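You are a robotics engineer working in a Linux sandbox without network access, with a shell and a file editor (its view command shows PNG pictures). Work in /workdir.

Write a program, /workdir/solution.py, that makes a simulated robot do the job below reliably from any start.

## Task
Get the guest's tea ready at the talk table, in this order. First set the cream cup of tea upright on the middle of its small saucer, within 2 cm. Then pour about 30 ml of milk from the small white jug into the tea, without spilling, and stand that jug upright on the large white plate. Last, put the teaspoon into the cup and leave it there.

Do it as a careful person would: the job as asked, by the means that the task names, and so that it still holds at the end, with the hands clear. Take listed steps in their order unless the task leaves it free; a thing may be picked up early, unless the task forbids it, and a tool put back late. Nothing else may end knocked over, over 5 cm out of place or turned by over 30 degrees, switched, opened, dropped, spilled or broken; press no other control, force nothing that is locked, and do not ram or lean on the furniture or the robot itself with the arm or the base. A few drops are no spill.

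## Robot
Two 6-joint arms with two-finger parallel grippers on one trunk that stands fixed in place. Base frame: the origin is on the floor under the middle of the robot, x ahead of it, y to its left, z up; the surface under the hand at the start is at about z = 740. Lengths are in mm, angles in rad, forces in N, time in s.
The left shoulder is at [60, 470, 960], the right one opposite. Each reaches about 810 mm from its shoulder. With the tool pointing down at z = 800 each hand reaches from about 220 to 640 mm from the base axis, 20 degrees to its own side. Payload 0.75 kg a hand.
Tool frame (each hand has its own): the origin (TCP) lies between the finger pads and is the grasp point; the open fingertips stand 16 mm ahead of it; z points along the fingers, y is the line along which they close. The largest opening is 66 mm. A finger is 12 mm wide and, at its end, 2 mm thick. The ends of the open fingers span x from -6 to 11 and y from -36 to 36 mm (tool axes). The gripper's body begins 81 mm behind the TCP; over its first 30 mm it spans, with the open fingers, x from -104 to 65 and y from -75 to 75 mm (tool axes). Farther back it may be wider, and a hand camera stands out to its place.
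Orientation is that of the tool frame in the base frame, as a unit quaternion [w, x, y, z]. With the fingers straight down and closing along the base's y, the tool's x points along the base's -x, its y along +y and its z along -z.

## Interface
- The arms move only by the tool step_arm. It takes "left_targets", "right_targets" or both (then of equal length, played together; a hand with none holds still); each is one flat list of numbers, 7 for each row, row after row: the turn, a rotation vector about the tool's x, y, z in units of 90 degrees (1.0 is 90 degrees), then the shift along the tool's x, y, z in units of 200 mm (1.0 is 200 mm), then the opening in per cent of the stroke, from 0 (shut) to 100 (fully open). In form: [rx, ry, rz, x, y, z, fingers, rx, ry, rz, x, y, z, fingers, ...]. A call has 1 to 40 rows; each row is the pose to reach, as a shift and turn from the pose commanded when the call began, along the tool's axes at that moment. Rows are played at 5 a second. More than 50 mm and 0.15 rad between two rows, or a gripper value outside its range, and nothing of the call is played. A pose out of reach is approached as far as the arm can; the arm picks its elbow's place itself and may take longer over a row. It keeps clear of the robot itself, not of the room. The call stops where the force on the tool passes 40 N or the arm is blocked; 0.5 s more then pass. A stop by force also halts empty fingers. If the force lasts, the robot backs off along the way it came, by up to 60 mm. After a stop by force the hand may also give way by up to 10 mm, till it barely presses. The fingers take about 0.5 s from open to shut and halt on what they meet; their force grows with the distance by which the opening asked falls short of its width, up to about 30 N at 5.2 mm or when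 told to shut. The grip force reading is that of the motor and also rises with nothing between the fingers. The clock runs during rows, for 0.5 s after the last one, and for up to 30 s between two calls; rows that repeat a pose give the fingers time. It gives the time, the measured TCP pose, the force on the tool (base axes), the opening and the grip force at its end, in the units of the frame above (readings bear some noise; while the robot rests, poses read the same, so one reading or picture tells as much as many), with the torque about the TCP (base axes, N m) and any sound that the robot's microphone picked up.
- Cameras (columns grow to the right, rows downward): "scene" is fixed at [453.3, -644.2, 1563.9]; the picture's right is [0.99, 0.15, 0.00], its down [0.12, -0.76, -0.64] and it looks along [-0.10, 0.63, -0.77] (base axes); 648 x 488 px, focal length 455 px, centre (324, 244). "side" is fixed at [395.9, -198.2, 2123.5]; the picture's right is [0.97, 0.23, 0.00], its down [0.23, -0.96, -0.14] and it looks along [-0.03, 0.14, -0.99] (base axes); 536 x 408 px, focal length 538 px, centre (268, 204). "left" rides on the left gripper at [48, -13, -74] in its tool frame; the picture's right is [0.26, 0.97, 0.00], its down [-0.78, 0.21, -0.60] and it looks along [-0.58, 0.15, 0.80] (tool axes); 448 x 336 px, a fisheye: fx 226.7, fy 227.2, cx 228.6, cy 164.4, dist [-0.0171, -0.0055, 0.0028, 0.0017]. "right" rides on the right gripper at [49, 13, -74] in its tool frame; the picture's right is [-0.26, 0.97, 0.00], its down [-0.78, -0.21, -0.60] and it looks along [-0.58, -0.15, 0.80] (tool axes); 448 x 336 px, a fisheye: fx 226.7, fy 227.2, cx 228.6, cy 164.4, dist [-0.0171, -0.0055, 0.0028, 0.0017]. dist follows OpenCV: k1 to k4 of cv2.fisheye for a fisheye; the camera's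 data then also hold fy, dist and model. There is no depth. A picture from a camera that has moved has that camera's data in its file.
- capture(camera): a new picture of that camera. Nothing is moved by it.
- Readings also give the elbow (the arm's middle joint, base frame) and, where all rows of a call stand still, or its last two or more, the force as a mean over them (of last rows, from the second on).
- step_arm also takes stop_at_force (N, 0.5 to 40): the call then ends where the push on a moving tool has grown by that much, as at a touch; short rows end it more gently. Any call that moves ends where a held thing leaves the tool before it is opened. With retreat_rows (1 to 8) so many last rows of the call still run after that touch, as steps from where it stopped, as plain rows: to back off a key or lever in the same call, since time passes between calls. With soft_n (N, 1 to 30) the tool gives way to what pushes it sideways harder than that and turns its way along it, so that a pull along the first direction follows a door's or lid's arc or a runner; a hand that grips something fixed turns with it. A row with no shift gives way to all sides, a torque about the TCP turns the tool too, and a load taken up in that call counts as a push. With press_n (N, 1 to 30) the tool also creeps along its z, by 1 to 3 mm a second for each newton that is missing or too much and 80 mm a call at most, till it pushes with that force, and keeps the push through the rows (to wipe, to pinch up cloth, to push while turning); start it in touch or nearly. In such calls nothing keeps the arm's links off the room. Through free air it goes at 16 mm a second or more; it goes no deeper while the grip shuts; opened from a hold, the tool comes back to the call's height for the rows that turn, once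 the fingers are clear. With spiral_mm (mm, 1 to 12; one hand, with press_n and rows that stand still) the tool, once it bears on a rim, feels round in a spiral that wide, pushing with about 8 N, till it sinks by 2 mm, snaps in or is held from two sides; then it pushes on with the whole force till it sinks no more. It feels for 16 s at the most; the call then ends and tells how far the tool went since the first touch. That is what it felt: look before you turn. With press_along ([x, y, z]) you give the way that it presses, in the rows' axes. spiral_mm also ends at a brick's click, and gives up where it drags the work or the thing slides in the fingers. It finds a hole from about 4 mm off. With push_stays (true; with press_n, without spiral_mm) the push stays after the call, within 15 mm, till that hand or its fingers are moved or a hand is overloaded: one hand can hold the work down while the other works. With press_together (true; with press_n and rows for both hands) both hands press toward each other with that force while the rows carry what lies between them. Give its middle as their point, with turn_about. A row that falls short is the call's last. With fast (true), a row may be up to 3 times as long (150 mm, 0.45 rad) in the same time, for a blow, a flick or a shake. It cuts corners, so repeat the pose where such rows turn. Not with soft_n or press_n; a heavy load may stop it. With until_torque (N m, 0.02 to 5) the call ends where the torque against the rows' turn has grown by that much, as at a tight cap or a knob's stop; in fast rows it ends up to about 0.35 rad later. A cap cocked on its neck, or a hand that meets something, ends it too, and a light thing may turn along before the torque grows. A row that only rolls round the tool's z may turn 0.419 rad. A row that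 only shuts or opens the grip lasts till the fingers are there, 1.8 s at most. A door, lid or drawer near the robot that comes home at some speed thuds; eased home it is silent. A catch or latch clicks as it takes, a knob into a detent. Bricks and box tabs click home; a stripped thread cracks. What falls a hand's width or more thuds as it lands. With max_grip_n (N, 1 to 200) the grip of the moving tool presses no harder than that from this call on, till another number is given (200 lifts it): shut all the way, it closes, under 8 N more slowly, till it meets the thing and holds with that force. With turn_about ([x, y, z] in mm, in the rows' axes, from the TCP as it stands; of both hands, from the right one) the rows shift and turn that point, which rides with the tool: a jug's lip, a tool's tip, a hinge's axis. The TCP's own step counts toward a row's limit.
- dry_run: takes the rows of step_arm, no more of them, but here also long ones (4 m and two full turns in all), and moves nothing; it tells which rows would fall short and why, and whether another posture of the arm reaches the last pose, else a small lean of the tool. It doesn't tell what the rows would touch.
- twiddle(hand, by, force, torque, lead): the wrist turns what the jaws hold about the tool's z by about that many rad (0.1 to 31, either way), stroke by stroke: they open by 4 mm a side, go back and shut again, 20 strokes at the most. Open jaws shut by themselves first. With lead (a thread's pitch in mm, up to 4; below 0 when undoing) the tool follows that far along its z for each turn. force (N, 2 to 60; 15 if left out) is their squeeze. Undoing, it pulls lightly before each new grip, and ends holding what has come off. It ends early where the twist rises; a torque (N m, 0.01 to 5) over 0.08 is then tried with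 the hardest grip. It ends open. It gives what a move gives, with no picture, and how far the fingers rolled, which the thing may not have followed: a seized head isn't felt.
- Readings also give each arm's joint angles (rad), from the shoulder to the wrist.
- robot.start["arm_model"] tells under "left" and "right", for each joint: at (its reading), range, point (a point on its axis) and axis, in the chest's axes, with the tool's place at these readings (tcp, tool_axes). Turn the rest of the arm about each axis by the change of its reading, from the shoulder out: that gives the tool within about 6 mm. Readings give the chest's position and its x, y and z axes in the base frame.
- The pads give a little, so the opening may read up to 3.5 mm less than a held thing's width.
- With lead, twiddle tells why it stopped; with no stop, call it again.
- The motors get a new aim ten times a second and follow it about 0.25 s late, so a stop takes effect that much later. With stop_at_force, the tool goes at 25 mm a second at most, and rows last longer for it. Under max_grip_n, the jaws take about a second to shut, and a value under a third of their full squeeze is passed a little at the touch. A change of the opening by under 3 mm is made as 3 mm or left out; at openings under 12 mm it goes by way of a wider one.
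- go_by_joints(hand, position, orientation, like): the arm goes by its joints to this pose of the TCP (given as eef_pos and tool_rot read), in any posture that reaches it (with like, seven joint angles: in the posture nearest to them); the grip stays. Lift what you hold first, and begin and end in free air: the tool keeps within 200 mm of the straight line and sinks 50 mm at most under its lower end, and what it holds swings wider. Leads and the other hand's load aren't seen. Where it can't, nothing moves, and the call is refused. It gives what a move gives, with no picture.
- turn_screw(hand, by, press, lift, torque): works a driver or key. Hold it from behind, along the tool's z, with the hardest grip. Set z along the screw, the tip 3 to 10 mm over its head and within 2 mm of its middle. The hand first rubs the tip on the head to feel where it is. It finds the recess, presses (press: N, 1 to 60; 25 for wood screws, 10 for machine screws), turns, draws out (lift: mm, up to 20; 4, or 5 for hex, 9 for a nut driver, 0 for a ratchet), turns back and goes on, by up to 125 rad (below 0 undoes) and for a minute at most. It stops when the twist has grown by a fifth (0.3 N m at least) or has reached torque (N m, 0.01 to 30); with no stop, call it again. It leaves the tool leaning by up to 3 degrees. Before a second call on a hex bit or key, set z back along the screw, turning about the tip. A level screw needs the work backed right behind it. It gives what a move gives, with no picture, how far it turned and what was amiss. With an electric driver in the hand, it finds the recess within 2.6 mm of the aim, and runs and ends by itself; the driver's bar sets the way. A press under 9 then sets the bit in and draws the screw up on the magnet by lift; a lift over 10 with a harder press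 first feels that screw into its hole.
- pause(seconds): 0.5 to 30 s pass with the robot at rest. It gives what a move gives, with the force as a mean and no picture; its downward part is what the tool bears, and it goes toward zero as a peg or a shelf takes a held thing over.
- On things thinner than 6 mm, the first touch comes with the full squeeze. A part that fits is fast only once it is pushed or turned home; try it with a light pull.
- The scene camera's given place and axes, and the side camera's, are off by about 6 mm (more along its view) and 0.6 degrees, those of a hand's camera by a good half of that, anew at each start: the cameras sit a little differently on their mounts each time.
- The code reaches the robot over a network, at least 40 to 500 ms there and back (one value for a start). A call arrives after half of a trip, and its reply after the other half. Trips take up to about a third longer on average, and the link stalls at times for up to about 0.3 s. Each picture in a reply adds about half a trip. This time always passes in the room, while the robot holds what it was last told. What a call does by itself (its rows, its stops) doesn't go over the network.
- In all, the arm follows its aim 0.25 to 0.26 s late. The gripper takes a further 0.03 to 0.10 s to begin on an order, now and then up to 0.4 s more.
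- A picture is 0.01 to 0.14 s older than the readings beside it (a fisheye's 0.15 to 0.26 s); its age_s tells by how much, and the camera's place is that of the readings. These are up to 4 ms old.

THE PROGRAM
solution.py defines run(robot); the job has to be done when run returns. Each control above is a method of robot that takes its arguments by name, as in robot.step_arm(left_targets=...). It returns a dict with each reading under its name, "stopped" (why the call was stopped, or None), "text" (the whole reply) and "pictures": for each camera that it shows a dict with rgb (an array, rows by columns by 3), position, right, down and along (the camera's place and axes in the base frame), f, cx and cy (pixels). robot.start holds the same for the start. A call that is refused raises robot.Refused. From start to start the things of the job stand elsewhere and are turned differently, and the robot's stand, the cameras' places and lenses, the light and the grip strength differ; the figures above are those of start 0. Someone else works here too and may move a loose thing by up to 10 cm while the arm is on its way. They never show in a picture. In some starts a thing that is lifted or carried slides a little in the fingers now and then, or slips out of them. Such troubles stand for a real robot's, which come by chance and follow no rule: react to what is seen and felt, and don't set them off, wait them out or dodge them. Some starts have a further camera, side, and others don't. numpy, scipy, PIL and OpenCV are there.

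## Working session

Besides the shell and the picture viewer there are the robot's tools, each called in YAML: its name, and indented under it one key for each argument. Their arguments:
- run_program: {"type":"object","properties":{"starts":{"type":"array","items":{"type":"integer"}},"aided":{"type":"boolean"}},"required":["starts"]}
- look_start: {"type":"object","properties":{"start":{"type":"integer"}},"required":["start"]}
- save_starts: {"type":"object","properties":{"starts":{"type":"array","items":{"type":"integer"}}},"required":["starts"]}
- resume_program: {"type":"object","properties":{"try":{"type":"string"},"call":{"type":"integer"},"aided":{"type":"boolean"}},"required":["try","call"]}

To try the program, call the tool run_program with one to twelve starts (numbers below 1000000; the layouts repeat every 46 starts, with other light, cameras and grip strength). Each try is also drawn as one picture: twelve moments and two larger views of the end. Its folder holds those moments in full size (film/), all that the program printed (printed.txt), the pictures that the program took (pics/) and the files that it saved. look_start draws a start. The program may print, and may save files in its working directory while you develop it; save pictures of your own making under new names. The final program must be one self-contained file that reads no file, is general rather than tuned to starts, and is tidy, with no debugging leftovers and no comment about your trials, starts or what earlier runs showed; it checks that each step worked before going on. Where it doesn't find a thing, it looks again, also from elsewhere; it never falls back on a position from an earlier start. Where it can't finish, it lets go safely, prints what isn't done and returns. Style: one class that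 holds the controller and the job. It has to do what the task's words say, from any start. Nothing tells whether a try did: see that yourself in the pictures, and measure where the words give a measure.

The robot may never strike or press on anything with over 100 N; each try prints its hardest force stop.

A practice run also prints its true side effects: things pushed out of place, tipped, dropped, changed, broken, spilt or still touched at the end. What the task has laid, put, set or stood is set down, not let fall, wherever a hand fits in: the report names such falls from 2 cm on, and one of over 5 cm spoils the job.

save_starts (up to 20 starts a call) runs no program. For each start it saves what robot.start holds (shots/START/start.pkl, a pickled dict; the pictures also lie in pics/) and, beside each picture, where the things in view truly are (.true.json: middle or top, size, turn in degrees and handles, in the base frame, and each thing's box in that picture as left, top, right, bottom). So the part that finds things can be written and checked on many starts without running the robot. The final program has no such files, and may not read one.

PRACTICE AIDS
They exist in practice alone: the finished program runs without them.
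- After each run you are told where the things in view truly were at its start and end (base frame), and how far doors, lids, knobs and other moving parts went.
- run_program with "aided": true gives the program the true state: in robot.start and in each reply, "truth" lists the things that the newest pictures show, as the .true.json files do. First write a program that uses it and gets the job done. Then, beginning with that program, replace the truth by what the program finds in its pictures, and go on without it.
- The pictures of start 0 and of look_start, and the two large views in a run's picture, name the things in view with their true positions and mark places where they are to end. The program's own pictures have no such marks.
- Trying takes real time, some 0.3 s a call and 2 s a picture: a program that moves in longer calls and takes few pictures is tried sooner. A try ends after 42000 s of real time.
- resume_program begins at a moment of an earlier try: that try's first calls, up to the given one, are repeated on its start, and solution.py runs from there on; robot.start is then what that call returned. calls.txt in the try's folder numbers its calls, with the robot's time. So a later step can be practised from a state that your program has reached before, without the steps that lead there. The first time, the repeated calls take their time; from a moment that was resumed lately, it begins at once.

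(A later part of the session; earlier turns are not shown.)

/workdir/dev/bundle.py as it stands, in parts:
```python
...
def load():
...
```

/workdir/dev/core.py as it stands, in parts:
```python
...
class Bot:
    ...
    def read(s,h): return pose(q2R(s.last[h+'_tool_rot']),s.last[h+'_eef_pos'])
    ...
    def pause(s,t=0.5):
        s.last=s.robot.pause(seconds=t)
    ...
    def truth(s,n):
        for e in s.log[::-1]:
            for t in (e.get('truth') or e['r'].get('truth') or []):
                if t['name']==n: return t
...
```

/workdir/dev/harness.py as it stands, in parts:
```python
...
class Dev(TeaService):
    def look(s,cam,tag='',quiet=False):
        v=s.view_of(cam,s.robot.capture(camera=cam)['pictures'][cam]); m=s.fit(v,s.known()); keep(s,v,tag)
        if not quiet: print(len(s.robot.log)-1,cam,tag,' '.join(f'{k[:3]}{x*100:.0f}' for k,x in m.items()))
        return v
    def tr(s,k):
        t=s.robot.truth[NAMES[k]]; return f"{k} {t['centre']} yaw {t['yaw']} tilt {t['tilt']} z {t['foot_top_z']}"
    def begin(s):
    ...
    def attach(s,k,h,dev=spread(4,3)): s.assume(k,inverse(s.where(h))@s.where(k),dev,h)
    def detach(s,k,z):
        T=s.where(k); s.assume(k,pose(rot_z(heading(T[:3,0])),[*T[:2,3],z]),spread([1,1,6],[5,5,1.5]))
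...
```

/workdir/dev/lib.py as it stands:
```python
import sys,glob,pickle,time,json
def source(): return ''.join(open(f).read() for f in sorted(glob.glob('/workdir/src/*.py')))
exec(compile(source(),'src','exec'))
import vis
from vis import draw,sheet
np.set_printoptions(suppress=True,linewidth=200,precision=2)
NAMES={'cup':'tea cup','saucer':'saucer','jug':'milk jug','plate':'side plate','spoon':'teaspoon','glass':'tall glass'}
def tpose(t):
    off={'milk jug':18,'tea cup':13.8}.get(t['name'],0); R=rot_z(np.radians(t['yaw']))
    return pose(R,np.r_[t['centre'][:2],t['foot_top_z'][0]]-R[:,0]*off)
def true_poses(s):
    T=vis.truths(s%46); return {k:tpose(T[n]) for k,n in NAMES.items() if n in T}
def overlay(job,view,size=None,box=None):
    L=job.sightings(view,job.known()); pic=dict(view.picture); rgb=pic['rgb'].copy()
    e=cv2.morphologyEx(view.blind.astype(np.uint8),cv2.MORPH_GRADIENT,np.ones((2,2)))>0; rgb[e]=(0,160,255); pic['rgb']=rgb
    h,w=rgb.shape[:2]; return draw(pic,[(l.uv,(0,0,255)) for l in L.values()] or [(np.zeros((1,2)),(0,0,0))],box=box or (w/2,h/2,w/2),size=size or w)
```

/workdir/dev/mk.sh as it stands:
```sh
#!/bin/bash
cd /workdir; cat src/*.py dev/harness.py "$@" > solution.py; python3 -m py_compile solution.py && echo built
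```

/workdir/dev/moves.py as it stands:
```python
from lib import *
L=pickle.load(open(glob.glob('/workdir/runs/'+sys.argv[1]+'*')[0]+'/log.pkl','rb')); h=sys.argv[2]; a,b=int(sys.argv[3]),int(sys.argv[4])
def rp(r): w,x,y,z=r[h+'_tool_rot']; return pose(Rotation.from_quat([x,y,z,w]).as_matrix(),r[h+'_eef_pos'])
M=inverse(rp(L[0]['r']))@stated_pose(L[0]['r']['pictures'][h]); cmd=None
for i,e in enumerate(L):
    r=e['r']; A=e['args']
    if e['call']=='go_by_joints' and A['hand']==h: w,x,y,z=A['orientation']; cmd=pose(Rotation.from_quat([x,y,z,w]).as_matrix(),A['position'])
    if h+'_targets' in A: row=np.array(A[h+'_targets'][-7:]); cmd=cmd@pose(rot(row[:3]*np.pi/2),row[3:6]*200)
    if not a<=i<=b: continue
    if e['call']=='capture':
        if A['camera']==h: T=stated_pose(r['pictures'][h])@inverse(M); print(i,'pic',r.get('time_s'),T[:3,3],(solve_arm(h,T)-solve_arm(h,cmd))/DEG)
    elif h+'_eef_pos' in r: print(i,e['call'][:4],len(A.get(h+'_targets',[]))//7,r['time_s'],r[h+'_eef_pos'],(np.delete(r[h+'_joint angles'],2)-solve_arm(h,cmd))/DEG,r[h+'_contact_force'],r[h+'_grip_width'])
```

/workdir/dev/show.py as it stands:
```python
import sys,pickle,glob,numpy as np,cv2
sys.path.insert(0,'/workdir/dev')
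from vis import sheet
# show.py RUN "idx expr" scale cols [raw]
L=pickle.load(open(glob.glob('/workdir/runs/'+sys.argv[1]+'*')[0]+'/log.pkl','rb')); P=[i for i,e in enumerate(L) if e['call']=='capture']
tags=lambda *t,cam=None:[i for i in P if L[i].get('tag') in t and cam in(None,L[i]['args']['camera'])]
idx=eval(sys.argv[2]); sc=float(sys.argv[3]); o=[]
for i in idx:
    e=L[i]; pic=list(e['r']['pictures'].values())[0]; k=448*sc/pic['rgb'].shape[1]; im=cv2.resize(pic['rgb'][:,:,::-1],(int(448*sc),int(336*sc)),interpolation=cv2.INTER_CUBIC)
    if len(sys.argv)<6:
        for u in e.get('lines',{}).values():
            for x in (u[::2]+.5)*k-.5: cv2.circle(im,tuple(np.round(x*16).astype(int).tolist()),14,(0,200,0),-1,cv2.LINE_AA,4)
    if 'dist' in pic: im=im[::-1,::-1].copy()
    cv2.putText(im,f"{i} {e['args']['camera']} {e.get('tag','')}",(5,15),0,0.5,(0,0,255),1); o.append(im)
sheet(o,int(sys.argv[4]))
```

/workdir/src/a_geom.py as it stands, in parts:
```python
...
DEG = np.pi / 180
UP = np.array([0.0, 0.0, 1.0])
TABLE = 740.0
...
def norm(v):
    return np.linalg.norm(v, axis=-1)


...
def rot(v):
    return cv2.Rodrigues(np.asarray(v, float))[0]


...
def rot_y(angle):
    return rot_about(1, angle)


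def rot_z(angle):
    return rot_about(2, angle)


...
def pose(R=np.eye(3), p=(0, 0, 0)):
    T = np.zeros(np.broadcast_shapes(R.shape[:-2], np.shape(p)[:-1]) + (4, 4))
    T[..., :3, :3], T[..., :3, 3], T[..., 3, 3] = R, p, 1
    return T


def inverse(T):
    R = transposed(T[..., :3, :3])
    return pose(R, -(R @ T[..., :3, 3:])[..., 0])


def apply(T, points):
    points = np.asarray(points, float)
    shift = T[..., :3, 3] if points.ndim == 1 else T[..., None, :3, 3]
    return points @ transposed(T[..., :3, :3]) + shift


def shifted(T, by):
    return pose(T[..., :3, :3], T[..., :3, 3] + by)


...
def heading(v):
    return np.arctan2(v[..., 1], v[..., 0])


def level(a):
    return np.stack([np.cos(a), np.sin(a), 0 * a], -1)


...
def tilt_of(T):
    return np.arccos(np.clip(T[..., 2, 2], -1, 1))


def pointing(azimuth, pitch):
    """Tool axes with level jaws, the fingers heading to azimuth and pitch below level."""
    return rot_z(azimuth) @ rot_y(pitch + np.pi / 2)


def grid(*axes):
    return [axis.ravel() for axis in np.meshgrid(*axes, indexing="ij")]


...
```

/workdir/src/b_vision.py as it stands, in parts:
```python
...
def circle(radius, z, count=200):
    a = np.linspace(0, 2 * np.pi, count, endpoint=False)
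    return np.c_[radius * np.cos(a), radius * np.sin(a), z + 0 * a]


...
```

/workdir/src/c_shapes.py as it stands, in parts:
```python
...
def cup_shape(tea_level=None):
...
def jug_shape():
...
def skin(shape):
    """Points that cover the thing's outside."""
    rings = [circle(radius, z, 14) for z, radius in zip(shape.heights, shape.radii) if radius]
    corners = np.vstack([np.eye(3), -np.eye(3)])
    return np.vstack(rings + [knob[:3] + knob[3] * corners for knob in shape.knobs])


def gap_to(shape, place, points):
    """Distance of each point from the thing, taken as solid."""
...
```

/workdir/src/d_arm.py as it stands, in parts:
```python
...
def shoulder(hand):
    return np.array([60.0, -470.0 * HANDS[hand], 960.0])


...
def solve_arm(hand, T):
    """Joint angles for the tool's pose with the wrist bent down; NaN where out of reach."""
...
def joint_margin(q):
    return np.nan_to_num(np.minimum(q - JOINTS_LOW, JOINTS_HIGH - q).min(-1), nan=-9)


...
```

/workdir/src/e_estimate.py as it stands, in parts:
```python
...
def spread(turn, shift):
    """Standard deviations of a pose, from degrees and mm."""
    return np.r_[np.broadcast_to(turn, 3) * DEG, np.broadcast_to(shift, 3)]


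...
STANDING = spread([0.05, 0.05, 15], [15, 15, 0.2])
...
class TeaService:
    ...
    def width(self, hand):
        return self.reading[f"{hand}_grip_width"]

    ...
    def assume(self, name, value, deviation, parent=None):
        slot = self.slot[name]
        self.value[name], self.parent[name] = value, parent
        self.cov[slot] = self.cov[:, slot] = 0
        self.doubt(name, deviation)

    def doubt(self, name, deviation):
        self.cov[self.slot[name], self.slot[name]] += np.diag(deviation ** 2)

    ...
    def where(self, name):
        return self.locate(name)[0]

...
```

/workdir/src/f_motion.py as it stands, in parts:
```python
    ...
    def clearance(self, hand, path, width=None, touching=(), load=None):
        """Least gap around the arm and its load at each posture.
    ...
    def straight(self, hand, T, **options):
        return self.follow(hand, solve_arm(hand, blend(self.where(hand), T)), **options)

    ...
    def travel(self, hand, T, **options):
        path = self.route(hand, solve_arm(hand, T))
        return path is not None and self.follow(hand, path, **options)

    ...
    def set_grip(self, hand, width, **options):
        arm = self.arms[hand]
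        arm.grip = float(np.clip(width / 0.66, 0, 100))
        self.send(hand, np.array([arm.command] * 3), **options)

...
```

View /workdir/runs/008_start0/film.png

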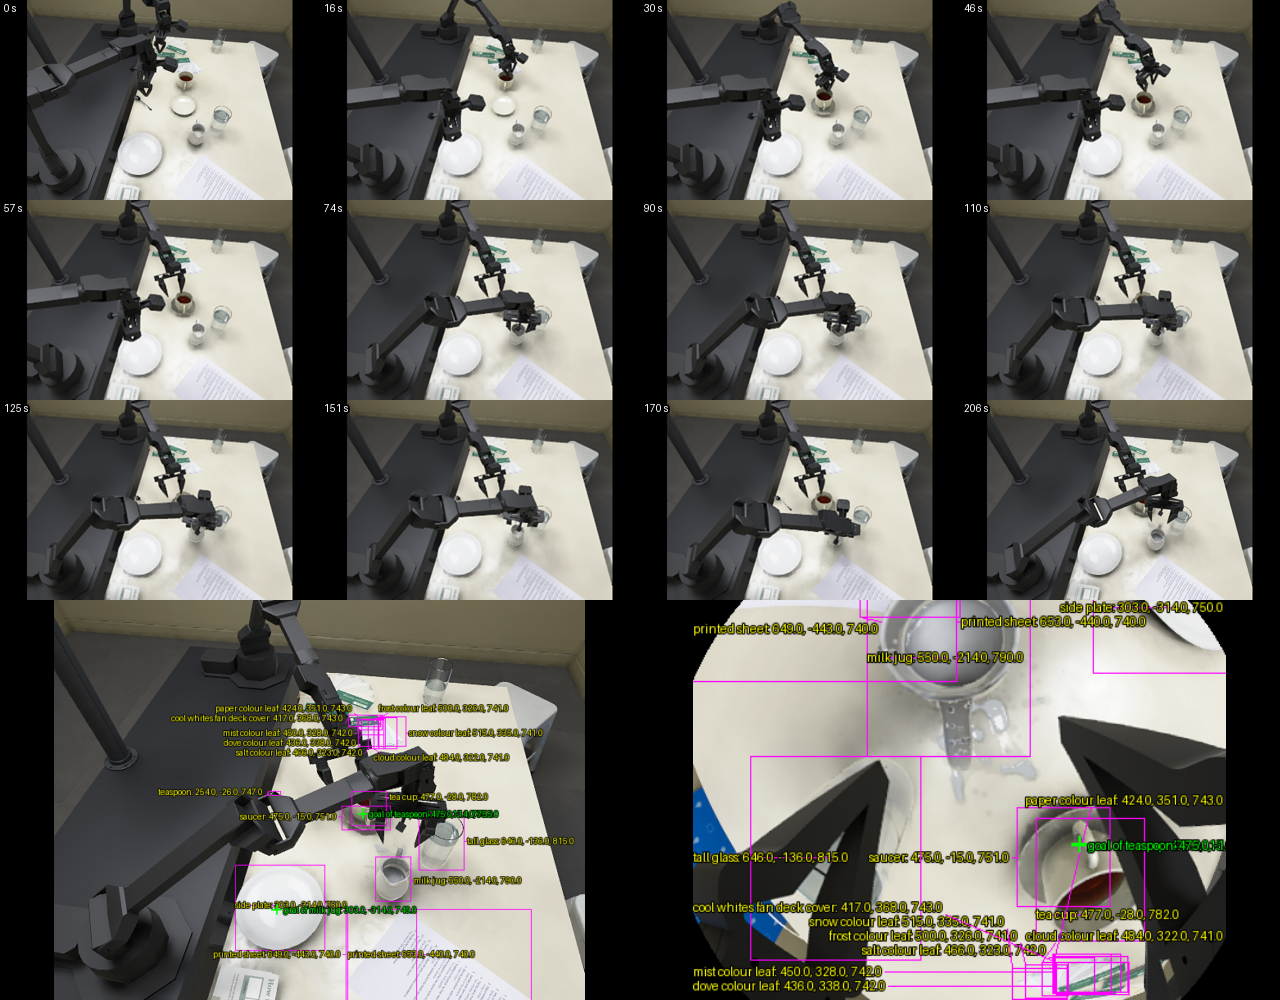

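View /workdir/dev/v.png

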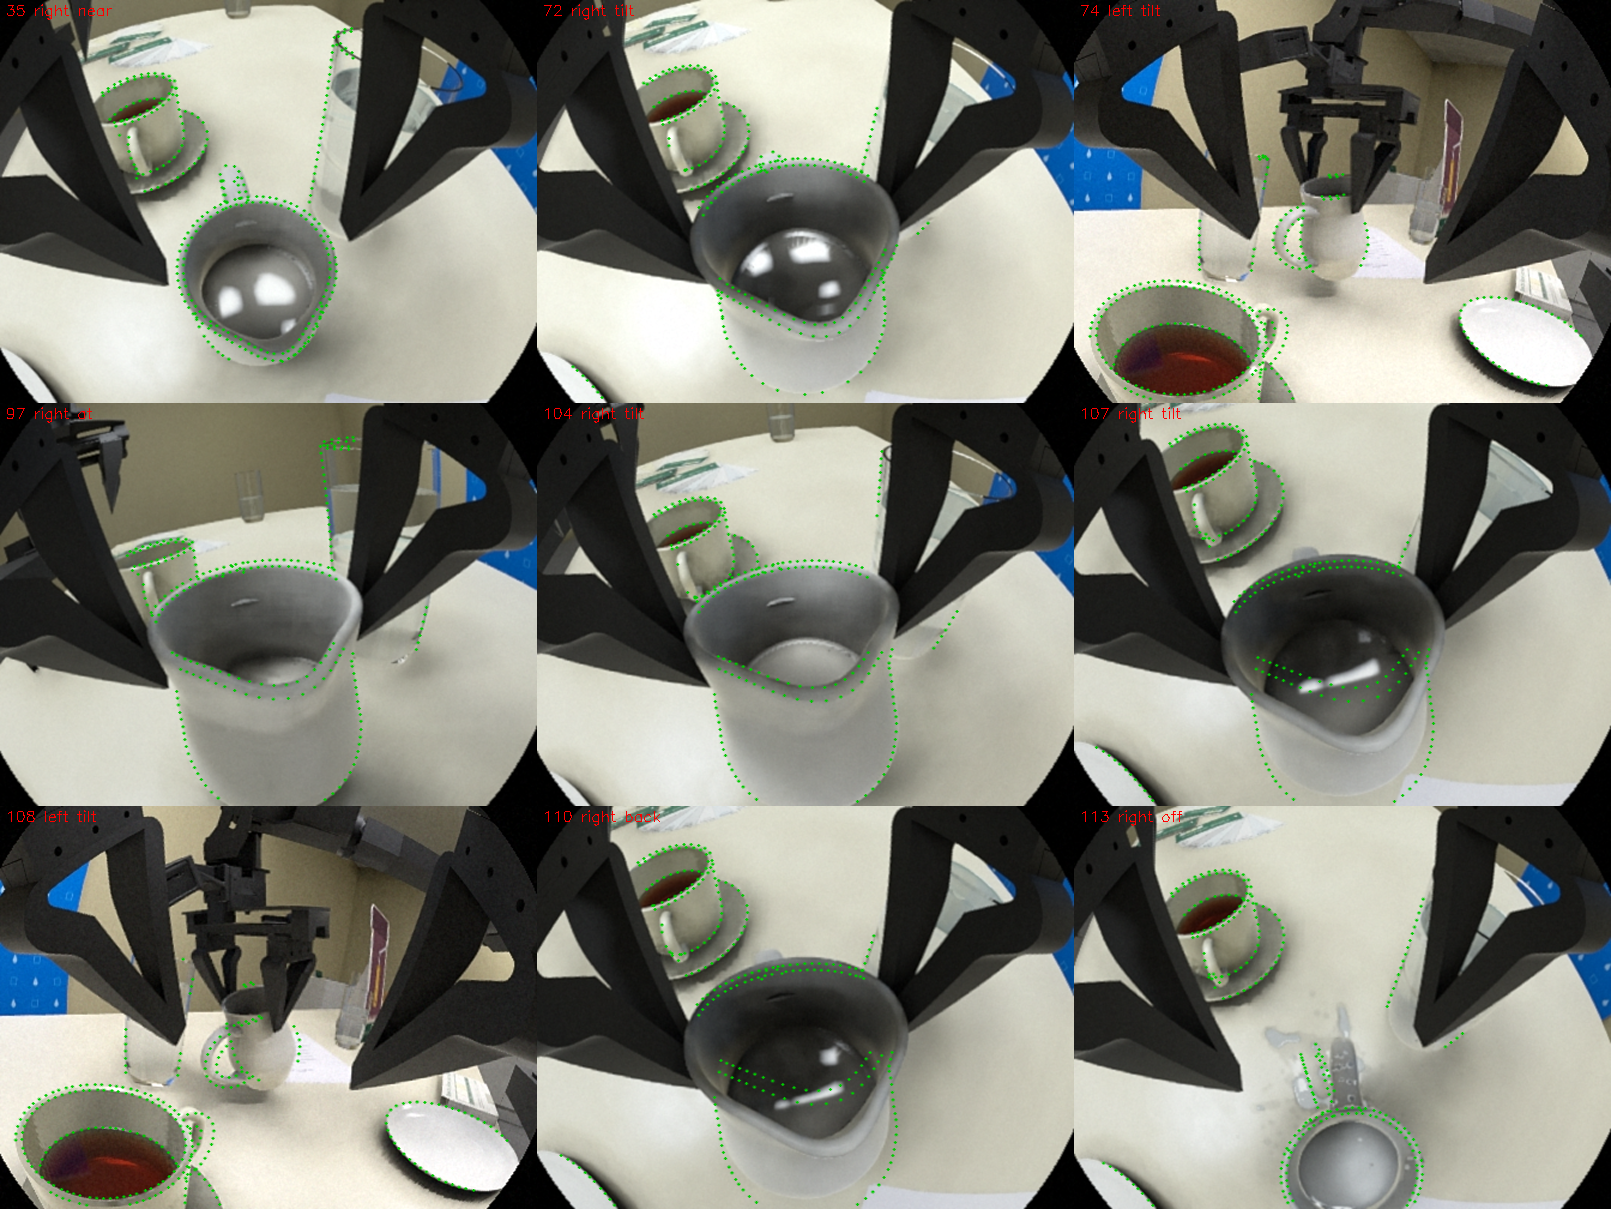

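```bash
cd /workdir; export OMP_NUM_THREADS=1; python3 dev/moves.py 008 right 98 113
```

```text
98 step 3 177.7 [549.9, -210.9, 837.3] [ 0.07  0.8  -0.03 -0.26  0.08 -0.16] [-8.2, -2.5, 1.6] 60.5
99 step 15 181.4 [546.4, -210.0, 871.2] [-0.06  3.78  0.38 -0.43  0.29 -0.11] [-0.2, -0.9, -14.2] 60.5
100 step 4 182.8 [548.4, -210.0, 875.4] [-0.06  3.91  0.33 -0.46  0.29 -0.09] [-1.5, -0.6, -13.4] 60.5
101 pic None [ 548.6  -210.04  875.42] [-0.09  3.89  0.35 -0.33  0.38 -0.22]
102 step 16 187.5 [544.5, -194.9, 863.2] [-0.13  1.03  0.73 -0.03 -0.01 -0.21] [-26.0, -12.9, -4.5] 60.3
103 step 4 188.9 [546.4, -193.8, 868.7] [-0.13  1.37  0.27  0.17  0.28 -0.1 ] [-27.9, -14.3, -5.3] 60.3
104 pic None [ 546.17 -193.81  868.59] [-0.18  1.18  0.46  0.3   0.2  -0.16]
105 step 25 195.4 [546.6, -181.8, 854.2] [-0.15  0.65  1.65  0.5  -0.89  0.01] [-2.0, -2.0, -1.7] 60.1
106 step 4 196.9 [546.2, -183.1, 856.9] [-0.15  1.16  0.85  0.39 -0.27  0.01] [-9.9, -6.4, -1.5] 60.1
107 pic None [ 546.21 -182.99  856.79] [-0.19  0.74  1.47  0.54 -0.63  0.02]
109 step 21 200.9 [545.5, -184.9, 863.2] [  3.09  13.03 -17.07  -7.18  13.2    2.18] [-32.1, -20.7, -6.5] 60.1
110 pic None [ 545.41 -184.67  862.79] [  3.06  12.99 -16.99  -7.13  13.24   2.17]
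111 step 34 203.8 [547.2, -180.8, 879.9] [  6.78  21.06 -29.47 -14.81  23.89   6.43] [-19.8, -12.7, -4.7] 60.1
112 step 3 205.3 [548.1, -180.2, 884.3] [  6.78  21.06 -30.22 -14.81  24.29   6.43] [-26.5, -17.2, -3.9] 65.9
113 pic None [ 548.26 -180.07  884.16] [  6.77  21.01 -30.33 -14.7   24.42   6.39]
```

```bash
cd /workdir; export OMP_NUM_THREADS=1
sed -i 's/^JOINTS_LOW = .*/JOINTS_LOW = np.array([-1.5, -1.0, 0.5, -2.6, 0.25, -2.85])/; s/^JOINTS_HIGH = .*/JOINTS_HIGH = np.array([2.2, 1.12, 2.7, 2.6, 2.08, 2.85])/' src/d_arm.py
cat >> src/c_shapes.py <<'E'
LIP = np.array([-38.0, 0.0, 100.0])
E
cat > dev/u4.py <<'E'
from lib import *
FLIP=pose(rot_z(np.pi))
def both(G): return np.concatenate([G,G@FLIP])
def fam(k):
    if k=='handle':
        p=np.arange(20,141,10)*DEG; return both(pose(pointing(np.pi,p),[66,0,68]))
    if k=='handle70-120':
        p=np.arange(70,121,10)*DEG; return both(pose(pointing(np.pi,p),[66,0,68]))
    if k.startswith('rim'):
        m=int(k[3:]); a,l=grid(np.r_[40:111:10,-110:-39:10]*DEG,np.arange(-m,m+1,10)*DEG); return both(pose(pointing(a+np.pi/2,np.pi/2-l),29*level(a)+94*UP))
    if k=='neck':
        a,l=grid(np.arange(-40,41,10)*DEG,np.arange(-20,21,10)*DEG); return both(pose(pointing(a,np.pi/2-l),84*UP))
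jug,cup=jug_shape(),cup_shape(); TH=np.arange(0,86,8.5)*DEG; P0=[]
for t in TH:
    R=rot_y(-t); d=np.interp(t,[0,30*DEG],[62,10])
    for h in range(10,150,2):
        T=pose(R,np.array([d,0,72+h])-R@LIP); pts=apply(T,skin(jug))
        if pts[:,2].min()>30 and gap_to(jug,T,circle(44,72)).min()>8 and gap_to(cup,pose(rot_z(np.pi)),pts).min()>8: break
    P0.append(T); print(round(t/DEG),h,end='; ')
P0=np.array(P0); print()
for k in('handle','handle70-120','rim20','rim40','neck'):
    G=fam(k); res=[]
    for s in range(36):
        TP=true_poses(s); r=pickle.load(open(f'shots/{s}/start.pkl','rb')); j=TeaService(Record(start=r)); h='right'
        j.reading=dict(r); j.reading['left_joint angles']=np.insert(solve_arm('left',pose(pointing(-.35,np.pi/2),[300,340,1010])),2,0)
        TP['cup']=pose(rot_z(-np.pi/2),TP['saucer'][:3,3]+5*UP)
        for n,T in TP.items(): j.assume(n,T,STANDING)
        A=TP['jug']@G; m=np.minimum(joint_margin(solve_arm(h,A)),joint_margin(solve_arm(h,shifted(A,50*UP)))); ok=m>0
        m[ok]=np.where(j.clearance(h,solve_arm(h,A[ok]),40,['jug'])>8,m[ok],-1) if ok.any() else 0
        psi=np.arange(36)*10*DEG; W=pose(rot_z(psi),TP['cup'][:3,3])[:,None]@P0; q=solve_arm(h,W[None]@G[:,None,None])
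        mm=np.minimum(joint_margin(q).min(-1),m[:,None]); mm[np.nan_to_num(np.abs(np.diff(q,axis=2)).max((2,3)))>.6]=-1; best=-1
        for i in np.argsort(-mm.ravel())[:60]:
            a,b=np.unravel_index(i,mm.shape)
            if mm[a,b]<0: break
            if j.clearance(h,q[a,b],10,load=('jug',inverse(G[a]))).min()>5: best=mm[a,b]; break
        res.append((best,m.max()))
    res=np.array(res); print(k,'fail',[(s,'pick' if res[s,1]<0 else 'pour') for s in range(36) if res[s,0]<0],'tight',np.flatnonzero((res[:,0]>=0)&(res[:,0]<.1)))
E
python3 dev/u4.py
```

```text
0 60; 8 56; 17 60; 26 70; 34 62; 42 48; 51 34; 60 24; 68 18; 76 12; 85 10; 
handle fail [(0, 'pick'), (1, 'pick'), (2, 'pour'), (3, 'pour'), (4, 'pour'), (5, 'pick'), (6, 'pour'), (7, 'pour'), (8, 'pour'), (9, 'pour'), (10, 'pour'), (11, 'pick'), (12, 'pick'), (13, 'pour'), (15, 'pick'), (16, 'pick'), (17, 'pour'), (19, 'pour'), (20, 'pick'), (21, 'pour'), (22, 'pour'), (23, 'pour'), (24, 'pick'), (26, 'pour'), (27, 'pour'), (28, 'pour'), (30, 'pour'), (31, 'pour'), (32, 'pour'), (33, 'pour'), (34, 'pour'), (35, 'pour')] tight []
handle70-120 fail [(0, 'pick'), (1, 'pick'), (2, 'pour'), (3, 'pour'), (4, 'pour'), (5, 'pick'), (6, 'pour'), (7, 'pour'), (8, 'pour'), (9, 'pour'), (10, 'pour'), (11, 'pick'), (12, 'pick'), (13, 'pour'), (15, 'pick'), (16, 'pick'), (17, 'pour'), (19, 'pour'), (20, 'pick'), (21, 'pour'), (22, 'pour'), (23, 'pour'), (24, 'pick'), (26, 'pour'), (27, 'pour'), (28, 'pour'), (30, 'pour'), (31, 'pour'), (32, 'pour'), (33, 'pour'), (34, 'pour'), (35, 'pour')] tight [25]
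rim20 fail [(1, 'pour'), (3, 'pour'), (4, 'pour'), (5, 'pour'), (7, 'pour'), (8, 'pour'), (9, 'pour'), (10, 'pour'), (11, 'pick'), (12, 'pour'), (13, 'pour'), (15, 'pour'), (17, 'pour'), (19, 'pour'), (20, 'pour'), (22, 'pour'), (24, 'pour'), (26, 'pour'), (27, 'pour'), (28, 'pour'), (31, 'pour'), (34, 'pour'), (35, 'pour')] tight [0 2]
rim40 fail [(1, 'pour'), (3, 'pour'), (4, 'pour'), (5, 'pour'), (7, 'pour'), (9, 'pour'), (10, 'pour'), (11, 'pour'), (12, 'pour'), (13, 'pour'), (15, 'pour'), (17, 'pour'), (19, 'pour'), (20, 'pour'), (22, 'pour'), (24, 'pour'), (26, 'pour'), (27, 'pour'), (28, 'pour'), (31, 'pour'), (34, 'pour'), (35, 'pour')] tight [2 8]
neck fail [(0, 'pour'), (1, 'pour'), (2, 'pour'), (3, 'pour'), (4, 'pour'), (5, 'pour'), (7, 'pour'), (8, 'pour'), (9, 'pour'), (10, 'pour'), (11, 'pick'), (12, 'pour'), (13, 'pour'), (15, 'pour'), (16, 'pour'), (17, 'pour'), (19, 'pour'), (20, 'pour'), (22, 'pour'), (24, 'pour'), (26, 'pour'), (27, 'pour'), (28, 'pour'), (31, 'pour'), (33, 'pour'), (34, 'pour'), (35, 'pour')] tight [23 32]
```

```bash
cd /workdir; export OMP_NUM_THREADS=1
cat > dev/x3.py <<'E'
def experiment(j):
    j.begin(); h='right'
    for beta,pitch in((0,25),(45,25),(-90,25),(-60,25),(90,25)):
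        def grasp(back=0):
            R=pointing((180+beta)*DEG,pitch*DEG); return j.where('jug')@pose(R,np.array([69,0,62])-R@[2,0,2+back])
        if joint_margin(solve_arm(h,np.array([grasp(),grasp(45)]))).min()<0 or not j.travel(h,grasp(60)): print(beta,'no way',solve_arm(h,grasp())); continue
        j.look(h,'hover',1); j.set_grip(h,24); j.straight(h,grasp(35),pace=10,within=1); j.look(h,'near',1); G=grasp(); j.straight(h,G,pace=6,within=1.2); j.look(h,'at',1)
        j.set_grip(h,0,max_grip_n=200); print('beta',beta,'w',j.width(h),j.reading[h+'_finger_force'],j.tr('jug')); j.attach('jug',h); j.arms[h].load=.35; J=j.where('jug')
        j.straight(h,shifted(G,[0,0,25]),pace=6); j.look(h,'up',1); print(j.tr('jug'),j.width(h)); U=j.where(h); c=apply(j.where('jug'),[-20,0,0])
        M=pose(p=c)@pose(rot(-J[:3,1]*25*DEG))@pose(p=-c); ok=j.straight(h,M@U,pace=12); j.doubt('jug',spread(4,2)); j.look(h,'tilt',1); print(ok,j.tr('jug'),tilt_of(j.where('jug'))/DEG)
        j.straight(h,shifted(G,[0,0,14]),pace=12)
        for f in(22,15,10):
            j.set_grip(h,0,max_grip_n=f); j.reading=j.robot.pause(seconds=2); j.doubt('jug',spread(4,2)); j.look(h,'weak',1); t=j.robot.truth['milk jug']['tilt']; print(f,j.reading[h+'_finger_force'],t,end='; ')
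            if t>8: break
        print()
        j.straight(h,pose(rot_z(heading(J[:3,0])),[*J[:2,3],TABLE])@inverse(j.value['jug']),pace=4,within=None); j.set_grip(h,24,max_grip_n=200); j.arms[h].load=0; j.detach('jug',TABLE)
        j.straight(h,j.where(h)@pose(p=[0,0,-55]),pace=8); j.look(h,'off',1); j.set_grip(h,66); j.look(h,'off',1)
E
dev/mk.sh dev/x3.py
```

```text
built
```

run_program:
  starts: [32]
  aided: true

```text
start 32: the program ran to its end; ended at 252 s after 104 calls; force stops 0; side effects: side plate was pushed out of place; picture: runs/009_start32/film.png
truly, at the start (base frame, mm): tea cup middle [317.0, 197.0, 777.0], turned -90.0 degrees; saucer middle [470.0, -29.0, 751.0], turned 156.0 degrees; milk jug middle [502.0, -293.0, 790.0], turned -169.0 degrees; side plate middle [283.0, -248.0, 750.0], turned -99.0 degrees; teaspoon middle [305.0, 14.0, 747.0], turned 100.0 degrees; mist colour leaf middle [450.0, 328.0, 742.0], turned to 0.0 degrees (shut 0.0, open 360.0); dove colour leaf middle [436.0, 338.0, 742.0], turned to 0.0 degrees (shut 0.0, open 360.0); salt colour leaf middle [466.0, 323.0, 742.0], turned to 0.0 degrees (shut 0.0, open 360.0); paper colour leaf middle [424.0, 351.0, 743.0], turned to 0.0 degrees (shut 0.0, open 360.0); cloud colour leaf middle [483.0, 322.0, 741.0], turned to 0.0 degrees (shut 0.0, open 360.0); cool whites fan deck cover middle [417.0, 368.0, 743.0], turned to 0.0 degrees (shut 0.0, open 360.0); cool whites fan deck middle [417.0, 368.0, 743.0], turned -165.0 degrees; frost colour leaf middle [500.0, 327.0, 741.0], turned to -0.0 degrees (shut 0.0, open 360.0); salt colour leaf middle [307.0, 415.0, 747.0], turned to 0.0 degrees (shut 0.0, open 360.0); mixed whites fan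 deck cover middle [307.0, 415.0, 747.0], turned to 0.0 degrees (shut 0.0, open 360.0); snow colour leaf middle [307.0, 415.0, 746.0], turned to 0.0 degrees (shut 0.0, open 360.0)
truly, at the end (base frame, mm): tea cup middle [317.0, 197.0, 777.0], turned -90.0 degrees; saucer middle [470.0, -29.0, 751.0], turned 156.0 degrees; milk jug middle [536.0, -302.0, 790.0], turned -107.0 degrees; side plate middle [274.0, -219.0, 750.0], turned -133.0 degrees; teaspoon middle [305.0, 14.0, 747.0], turned 100.0 degrees; printed sheet middle [649.0, -443.0, 740.0], its own corners [[583.0, -273.0, 740.0], [467.0, -449.0, 740.0], [715.0, -613.0, 740.0], [831.0, -437.0, 740.0]], 100% lying open; printed sheet middle [653.0, -440.0, 740.0], its own corners [[580.0, -274.0, 741.0], [472.0, -454.0, 740.0], [726.0, -606.0, 741.0], [834.0, -426.0, 740.0]], 100% lying open; thank you card middle [440.0, -579.0, 777.0], turned -97.0 degrees; paint pot lid middle [499.0, -614.0, 810.0], turned -112.0 degrees; mixed whites fan deck cover middle [307.0, 415.0, 747.0], turned to 0.0 degrees (shut 0.0, open 360.0); salt colour leaf middle [307.0, 415.0, 747.0], turned to 0.0 degrees (shut 0.0, open 360.0); paint pot middle [499.0, -614.0, 778.0], turned -112.0 degrees; tall glass middle [646.0, -136.0, 815.0], turned -90.0 degrees; cool whites fan deck cover middle [417.0, 368.0, 743.0], turned to 0.0 degrees (shut 0.0, open 360.0); flyer middle [285.0, -566.0, 760.0], its own corners [[230.0, -462.0, 760.0], [235.0, -672.0, 760.0], [340.0, -670.0, 760.0], [335.0, -460.0, 760.0]], 100% lying open; paper colour leaf middle [424.0, 351.0, 743.0], turned to 0.0 degrees (shut 0.0, open 360.0)
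truly, parts that move: mist colour leaf turns from 0 (shut) to 360 (open) degrees: 0 at the start, 0 to 0 on the way, 0 at the end; dove colour leaf turns from 0 (shut) to 360 (open) degrees: 0 at the start, 0 to 0 on the way, 0 at the end; salt colour leaf turns from 0 (shut) to 360 (open) degrees: 0 at the start, 0 to 0 on the way, 0 at the end; paper colour leaf turns from 0 (shut) to 360 (open) degrees: 0 at the start, 0 to 0 on the way, 0 at the end; cloud colour leaf turns from 0 (shut) to 360 (open) degrees: 0 at the start, 0 to 0 on the way, 0 at the end; cool whites fan deck cover turns from 0 (shut) to 360 (open) degrees: 0 at the start, 0 to 0 on the way, 0 at the end; frost colour leaf turns from 0 (shut) to 360 (open) degrees: -0 at the start, -0 to -0 on the way, -0 at the end; salt colour leaf turns from 0 (shut) to 360 (open) degrees: 0 at the start, 0 to 0 on the way, 0 at the end
0 no way [ 0.5  0.5  2.4 -2.8  1.   3.1]
45 no way [ 0.1  0.6  2.3  2.1  1.  -2.9]
beta -90 w 10.3 33.3 jug [501.0, -293.0, 790.0] yaw -168.0 tilt 0 z [740.0, 841.0]
jug [497.0, -294.0, 811.0] yaw -169.0 tilt 5 z [755.0, 867.0] 9.4
True jug [521.0, -290.0, 819.0] yaw -169.0 tilt 29 z [746.0, 892.0] 28.72045225555942
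22 19.1 10; 
beta -60 w 0.0 24.6 jug [503.0, -294.0, 790.0] yaw -133.0 tilt 0 z [740.0, 840.0]
jug [503.0, -294.0, 790.0] yaw -133.0 tilt 0 z [740.0, 840.0] 0.0
True jug [503.0, -294.0, 790.0] yaw -133.0 tilt 0 z [740.0, 840.0] 24.010158366269863
22 23.9 0; 15 24.1 0; 10 24.5 0; 
beta 90 w 0.0 24.1 jug [530.0, -305.0, 790.0] yaw -114.0 tilt 0 z [740.0, 840.0]
jug [530.0, -305.0, 790.0] yaw -114.0 tilt 0 z [740.0, 840.0] 0.0
True jug [530.0, -305.0, 790.0] yaw -114.0 tilt 0 z [740.0, 840.0] 24.696880717509053
22 24.9 0; 15 24.9 0; 10 24.6 0;
```

```bash
cd /workdir; export OMP_NUM_THREADS=1; python3 dev/show.py 009 "P[3:15]" 1 4; python3 dev/moves.py 009 right 7 48 | grep -v pic
```

```text
7 step 34 16.7 [439.2, -250.0, 831.8] [-0.16  0.19  0.78  0.41 -0.6  -0.39] [-10.9, -14.3, 4.0] 66.0
9 step 3 19.3 [439.5, -250.0, 832.3] [-0.16  0.31  0.66  0.24 -0.37 -0.28] [-10.6, -14.0, 5.3] 24.4
10 step 9 22.2 [446.9, -275.6, 822.9] [ 0.22  2.53  0.05  0.36 -0.22  0.14] [12.8, 15.1, -8.8] 24.4
11 step 4 23.9 [447.1, -276.1, 823.3] [ 0.11  2.68 -0.18  0.3  -0.22  0.42] [11.7, 13.0, -9.5] 24.4
12 step 4 25.7 [445.2, -276.6, 822.2] [ 0.11  2.68 -0.18  0.14 -0.1   0.04] [7.0, 6.4, -8.8] 24.4
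13 step 4 27.4 [446.1, -277.1, 823.2] [ 0.11  2.51  0.05  0.42 -0.22  0.04] [11.8, 13.5, -9.8] 24.4
14 step 4 29.2 [446.2, -277.1, 823.5] [ 0.05  2.51  0.05  0.42 -0.01 -0.33] [5.3, 7.3, -6.4] 24.4
16 step 13 33.7 [455.0, -306.2, 811.2] [ 0.    2.54 -0.31  0.63  0.11 -0.55] [12.0, 13.2, -9.5] 24.4
17 step 4 35.5 [453.4, -306.2, 809.2] [ 0.    2.54  0.04  0.2   0.01 -0.26] [6.1, 5.5, -8.1] 24.4
18 step 4 37.2 [455.6, -305.4, 810.9] [-0.13  2.42  0.04  0.39 -0.16  0.02] [9.9, 9.6, -8.2] 24.4
19 step 4 39.0 [454.8, -306.2, 810.1] [-0.13  2.31 -0.16  0.28 -0.1   0.02] [10.7, 11.1, -8.1] 24.4
21 step 3 41.8 [455.1, -306.0, 810.6] [-0.13  2.31 -0.1   0.22 -0.1   0.02] [11.0, 10.5, -1.9] 10.3
22 step 11 44.9 [452.2, -306.6, 831.9] [-0.13  2.95  0.39  0.49 -0.9  -0.56] [13.7, 12.1, -13.9] 9.4
23 step 4 46.7 [452.0, -307.3, 834.3] [-0.2   2.99  0.39  0.85 -0.5  -1.09] [8.7, 7.0, -13.6] 9.4
25 step 29 54.7 [486.6, -299.0, 861.6] [ 0.15  0.55  0.84  0.95 -0.78 -0.18] [-17.8, -14.4, 0.4] 9.4
27 step 30 62.6 [455.0, -305.9, 822.3] [-0.17  3.15  0.1   0.67 -0.25 -1.06] [14.4, 13.1, -13.7] 9.4
28 step 3 64.3 [455.0, -305.7, 822.6] [-0.17  3.15  0.16  0.67 -0.25 -1.06] [7.7, 6.0, -12.1] 9.2
29 paus 0 67.2 [455.3, -305.4, 823.1] [-0.17  3.09  0.16  0.67 -0.36 -1.06] [5.8, 6.2, -11.5] 9.2
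31 step 14 72.0 [457.1, -311.7, 814.7] [ 0.23  2.78 -0.08  0.25  0.17 -0.47] [11.5, 13.7, -10.0] 9.2
32 step 3 74.6 [457.0, -311.7, 815.2] [ 0.23  2.78 -0.08  0.3   0.29 -0.7 ] [-4.9, -4.8, 1.4] 24.1
33 step 15 78.5 [447.2, -265.6, 844.0] [-0.18  0.22  0.76 -0.12 -0.44  0.14] [-10.8, -14.3, 4.6] 24.1
34 step 4 80.3 [446.0, -264.9, 840.5] [-0.18  0.29  0.71  0.01 -0.44  0.06] [-5.9, -7.3, 3.8] 24.1
36 step 3 83.3 [445.8, -264.8, 840.6] [-0.18  0.4   0.71  0.01 -0.33  0.06] [-9.8, -11.8, 3.9] 65.8
38 step 12 87.8 [417.3, -254.1, 837.8] [-0.22  2.54 -0.23  0.37 -0.05 -0.09] [9.3, 11.7, -9.5] 65.8
39 step 4 89.6 [415.7, -255.3, 837.3] [-0.3   2.14 -0.12  0.26 -0.39 -0.11] [8.4, 12.1, -9.8] 65.8
41 step 3 92.3 [415.3, -256.2, 837.0] [-0.3   2.14  0.23  0.2  -0.51 -0.11] [8.4, 11.0, -9.0] 24.3
42 step 9 95.1 [431.0, -274.5, 826.3] [ 0.02  0.23 -0.39  0.46  0.18 -0.46] [1.5, 3.9, 4.8] 24.3
43 step 4 96.8 [428.8, -275.7, 822.6] [ 0.02  0.23  0.01  0.08 -0.21 -0.06] [1.4, 2.9, 2.8] 24.3
44 step 4 98.8 [429.5, -274.3, 824.5] [-0.17  0.23  0.13  0.34 -0.4  -0.06] [0.4, -1.7, 2.8] 24.3
46 step 14 103.5 [452.6, -296.7, 812.4] [ 0.08  0.27  0.51  0.43 -0.07 -0.18] [-7.6, -7.7, 5.8] 24.3
47 step 4 105.2 [453.0, -296.9, 811.6] [-0.03  0.27  0.39  0.   -0.24 -0.01] [-4.5, -5.1, 4.4] 24.3
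```

View /workdir/dev/v.png

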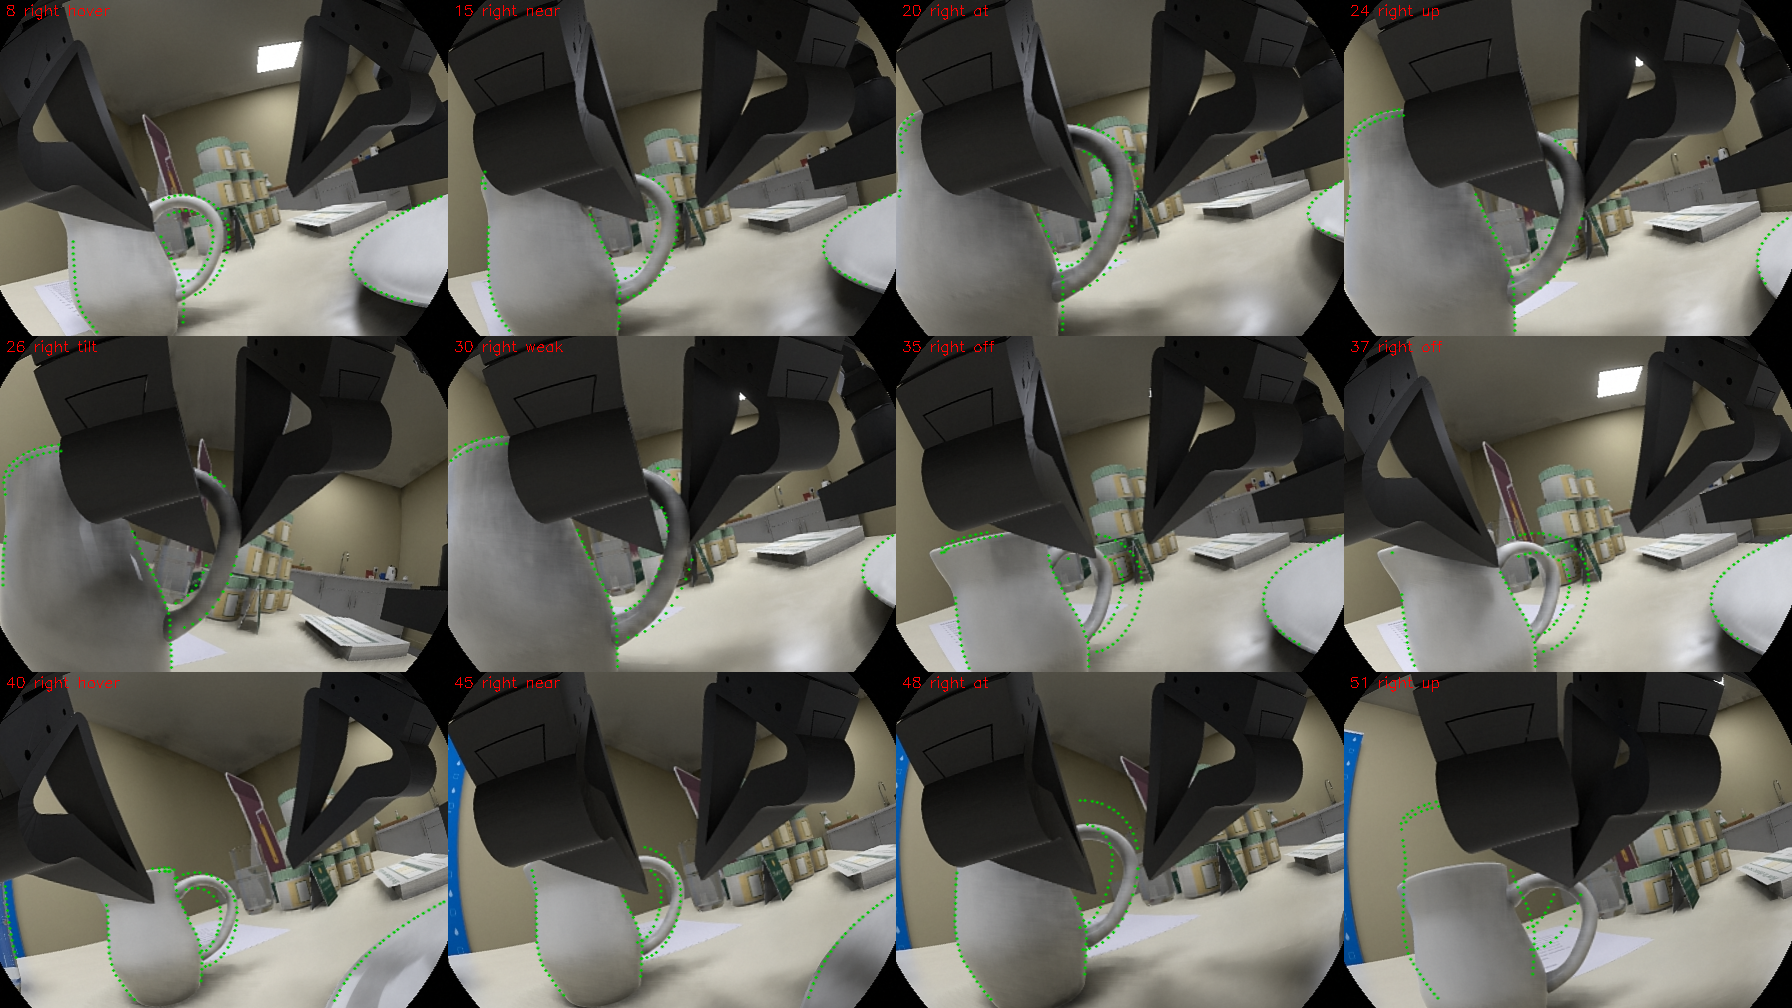

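```bash
cd /workdir; export OMP_NUM_THREADS=1
python3 - <<'E'
s=open('dev/u4.py').read()
s=s.replace("TH=np.arange(0,86,8.5)*DEG","TH=np.arange(int(sys.argv[1]),81,8)*DEG").replace("('handle','handle70-120','rim20','rim40','neck')","sys.argv[2:]")
s=s.replace("W=pose(rot_z(psi),TP['cup'][:3,3])[:,None]@P0","W=pose(rot_z(psi),TP['cup'][:3,3]+8*level(heading(shoulder(h)-TP['cup'][:3,3])))[:,None]@P0").replace("[:60]","[:400]")
s=s.replace("if mm[a,b]<0: break","if mm[a,b]<0: break").replace("(s,'pick' if res[s,1]<0 else 'pour')","(s,'pick' if res[s,1]<0 else 'pour' if res[s,2]<0 else 'hit',int(res[s,3]))").replace("res.append((best,m.max()))","res.append((best,m.max(),mm.max(),norm((TP['cup'][:3,3]-shoulder(h))[:2])))")
s=s.replace("    if k=='neck':","""    if k=='side':
        a,p=grid(np.r_[-50:51:10]*DEG,np.arange(15,66,10)*DEG); return both(pose(pointing(a,p),78*UP))
    if k=='neck':""")
open('dev/u4.py','w').write(s)
E
(python3 dev/u4.py 40 rim20 rim40 neck side > /tmp/a.txt &  python3 dev/u4.py 24 rim40 side > /tmp/b.txt; wait); cat /tmp/a.txt /tmp/b.txt
```

```text
  File "/workdir/dev/u4.py", line 23
    for k insys.argv[2:]:
          ^^^^^
SyntaxError: invalid syntax
  File "/workdir/dev/u4.py", line 23
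    for k insys.argv[2:]:
          ^^^^^
SyntaxError: invalid syntax
```

```bash
cd /workdir; export OMP_NUM_THREADS=1; sed -i 's/for k insys/for k in sys/' dev/u4.py; (python3 dev/u4.py 40 rim20 rim40 neck side > /tmp/a.txt &  python3 dev/u4.py 24 rim40 side > /tmp/b.txt; wait); cat /tmp/a.txt /tmp/b.txt | sed "s/'//g"
```

```text
40 52; 48 38; 56 28; 64 20; 72 14; 80 10; 
rim20 fail [(7, hit, 686), (10, hit, 712), (11, pick, 605), (12, pour, 746), (15, hit, 720), (19, pour, 743), (22, pour, 731), (24, pour, 783)] tight [ 1  5  9 13 20 26 27 31 34]
rim40 fail [(7, hit, 686), (10, hit, 712), (11, hit, 605), (12, pour, 746), (15, hit, 720), (19, pour, 743), (22, pour, 731), (24, pour, 783)] tight [ 1  9 13 20 26 27 34]
neck fail [(0, hit, 615), (1, hit, 674), (4, hit, 658), (5, hit, 659), (7, pour, 686), (9, hit, 670), (10, pour, 712), (11, pick, 605), (12, pour, 746), (13, hit, 695), (15, pour, 720), (16, hit, 557), (19, pour, 743), (20, hit, 660), (22, pour, 731), (24, pour, 783), (26, hit, 694), (27, hit, 690), (31, pour, 657), (34, hit, 687), (35, hit, 658)] tight [17]
side fail [(0, hit, 615), (1, hit, 674), (2, hit, 618), (3, hit, 638), (4, pick, 658), (5, hit, 659), (6, pick, 579), (7, pick, 686), (8, pick, 623), (9, pick, 670), (10, pour, 712), (11, hit, 605), (12, pour, 746), (13, pour, 695), (14, hit, 540), (15, pour, 720), (16, hit, 557), (17, hit, 614), (18, pick, 548), (19, pour, 743), (20, hit, 660), (21, pick, 584), (22, pour, 731), (23, hit, 587), (24, pour, 783), (25, hit, 559), (26, pour, 694), (27, pour, 690), (28, hit, 619), (29, hit, 534), (30, hit, 567), (31, pick, 657), (32, hit, 602), (33, hit, 573), (34, pour, 687), (35, hit, 658)] tight []
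24 70; 32 66; 40 52; 48 38; 56 28; 64 20; 72 14; 80 10; 
rim40 fail [(1, hit, 674), (7, pour, 686), (9, hit, 670), (10, pour, 712), (11, hit, 605), (12, pour, 746), (15, pour, 720), (19, pour, 743), (22, pour, 731), (24, pour, 783), (34, hit, 687)] tight [ 4  5 13 20 26 27]
side fail [(0, hit, 615), (1, hit, 674), (2, hit, 618), (3, hit, 638), (4, pick, 658), (5, hit, 659), (6, pick, 579), (7, pick, 686), (8, pick, 623), (9, pick, 670), (10, pour, 712), (11, hit, 605), (12, pour, 746), (13, pour, 695), (14, hit, 540), (15, pour, 720), (16, hit, 557), (17, hit, 614), (18, pick, 548), (19, pour, 743), (20, hit, 660), (21, pick, 584), (22, pour, 731), (23, hit, 587), (24, pour, 783), (25, hit, 559), (26, pour, 694), (27, pour, 690), (28, hit, 619), (29, hit, 534), (30, hit, 567), (31, pick, 657), (32, hit, 602), (33, hit, 573), (34, pour, 687), (35, hit, 658)] tight []
```

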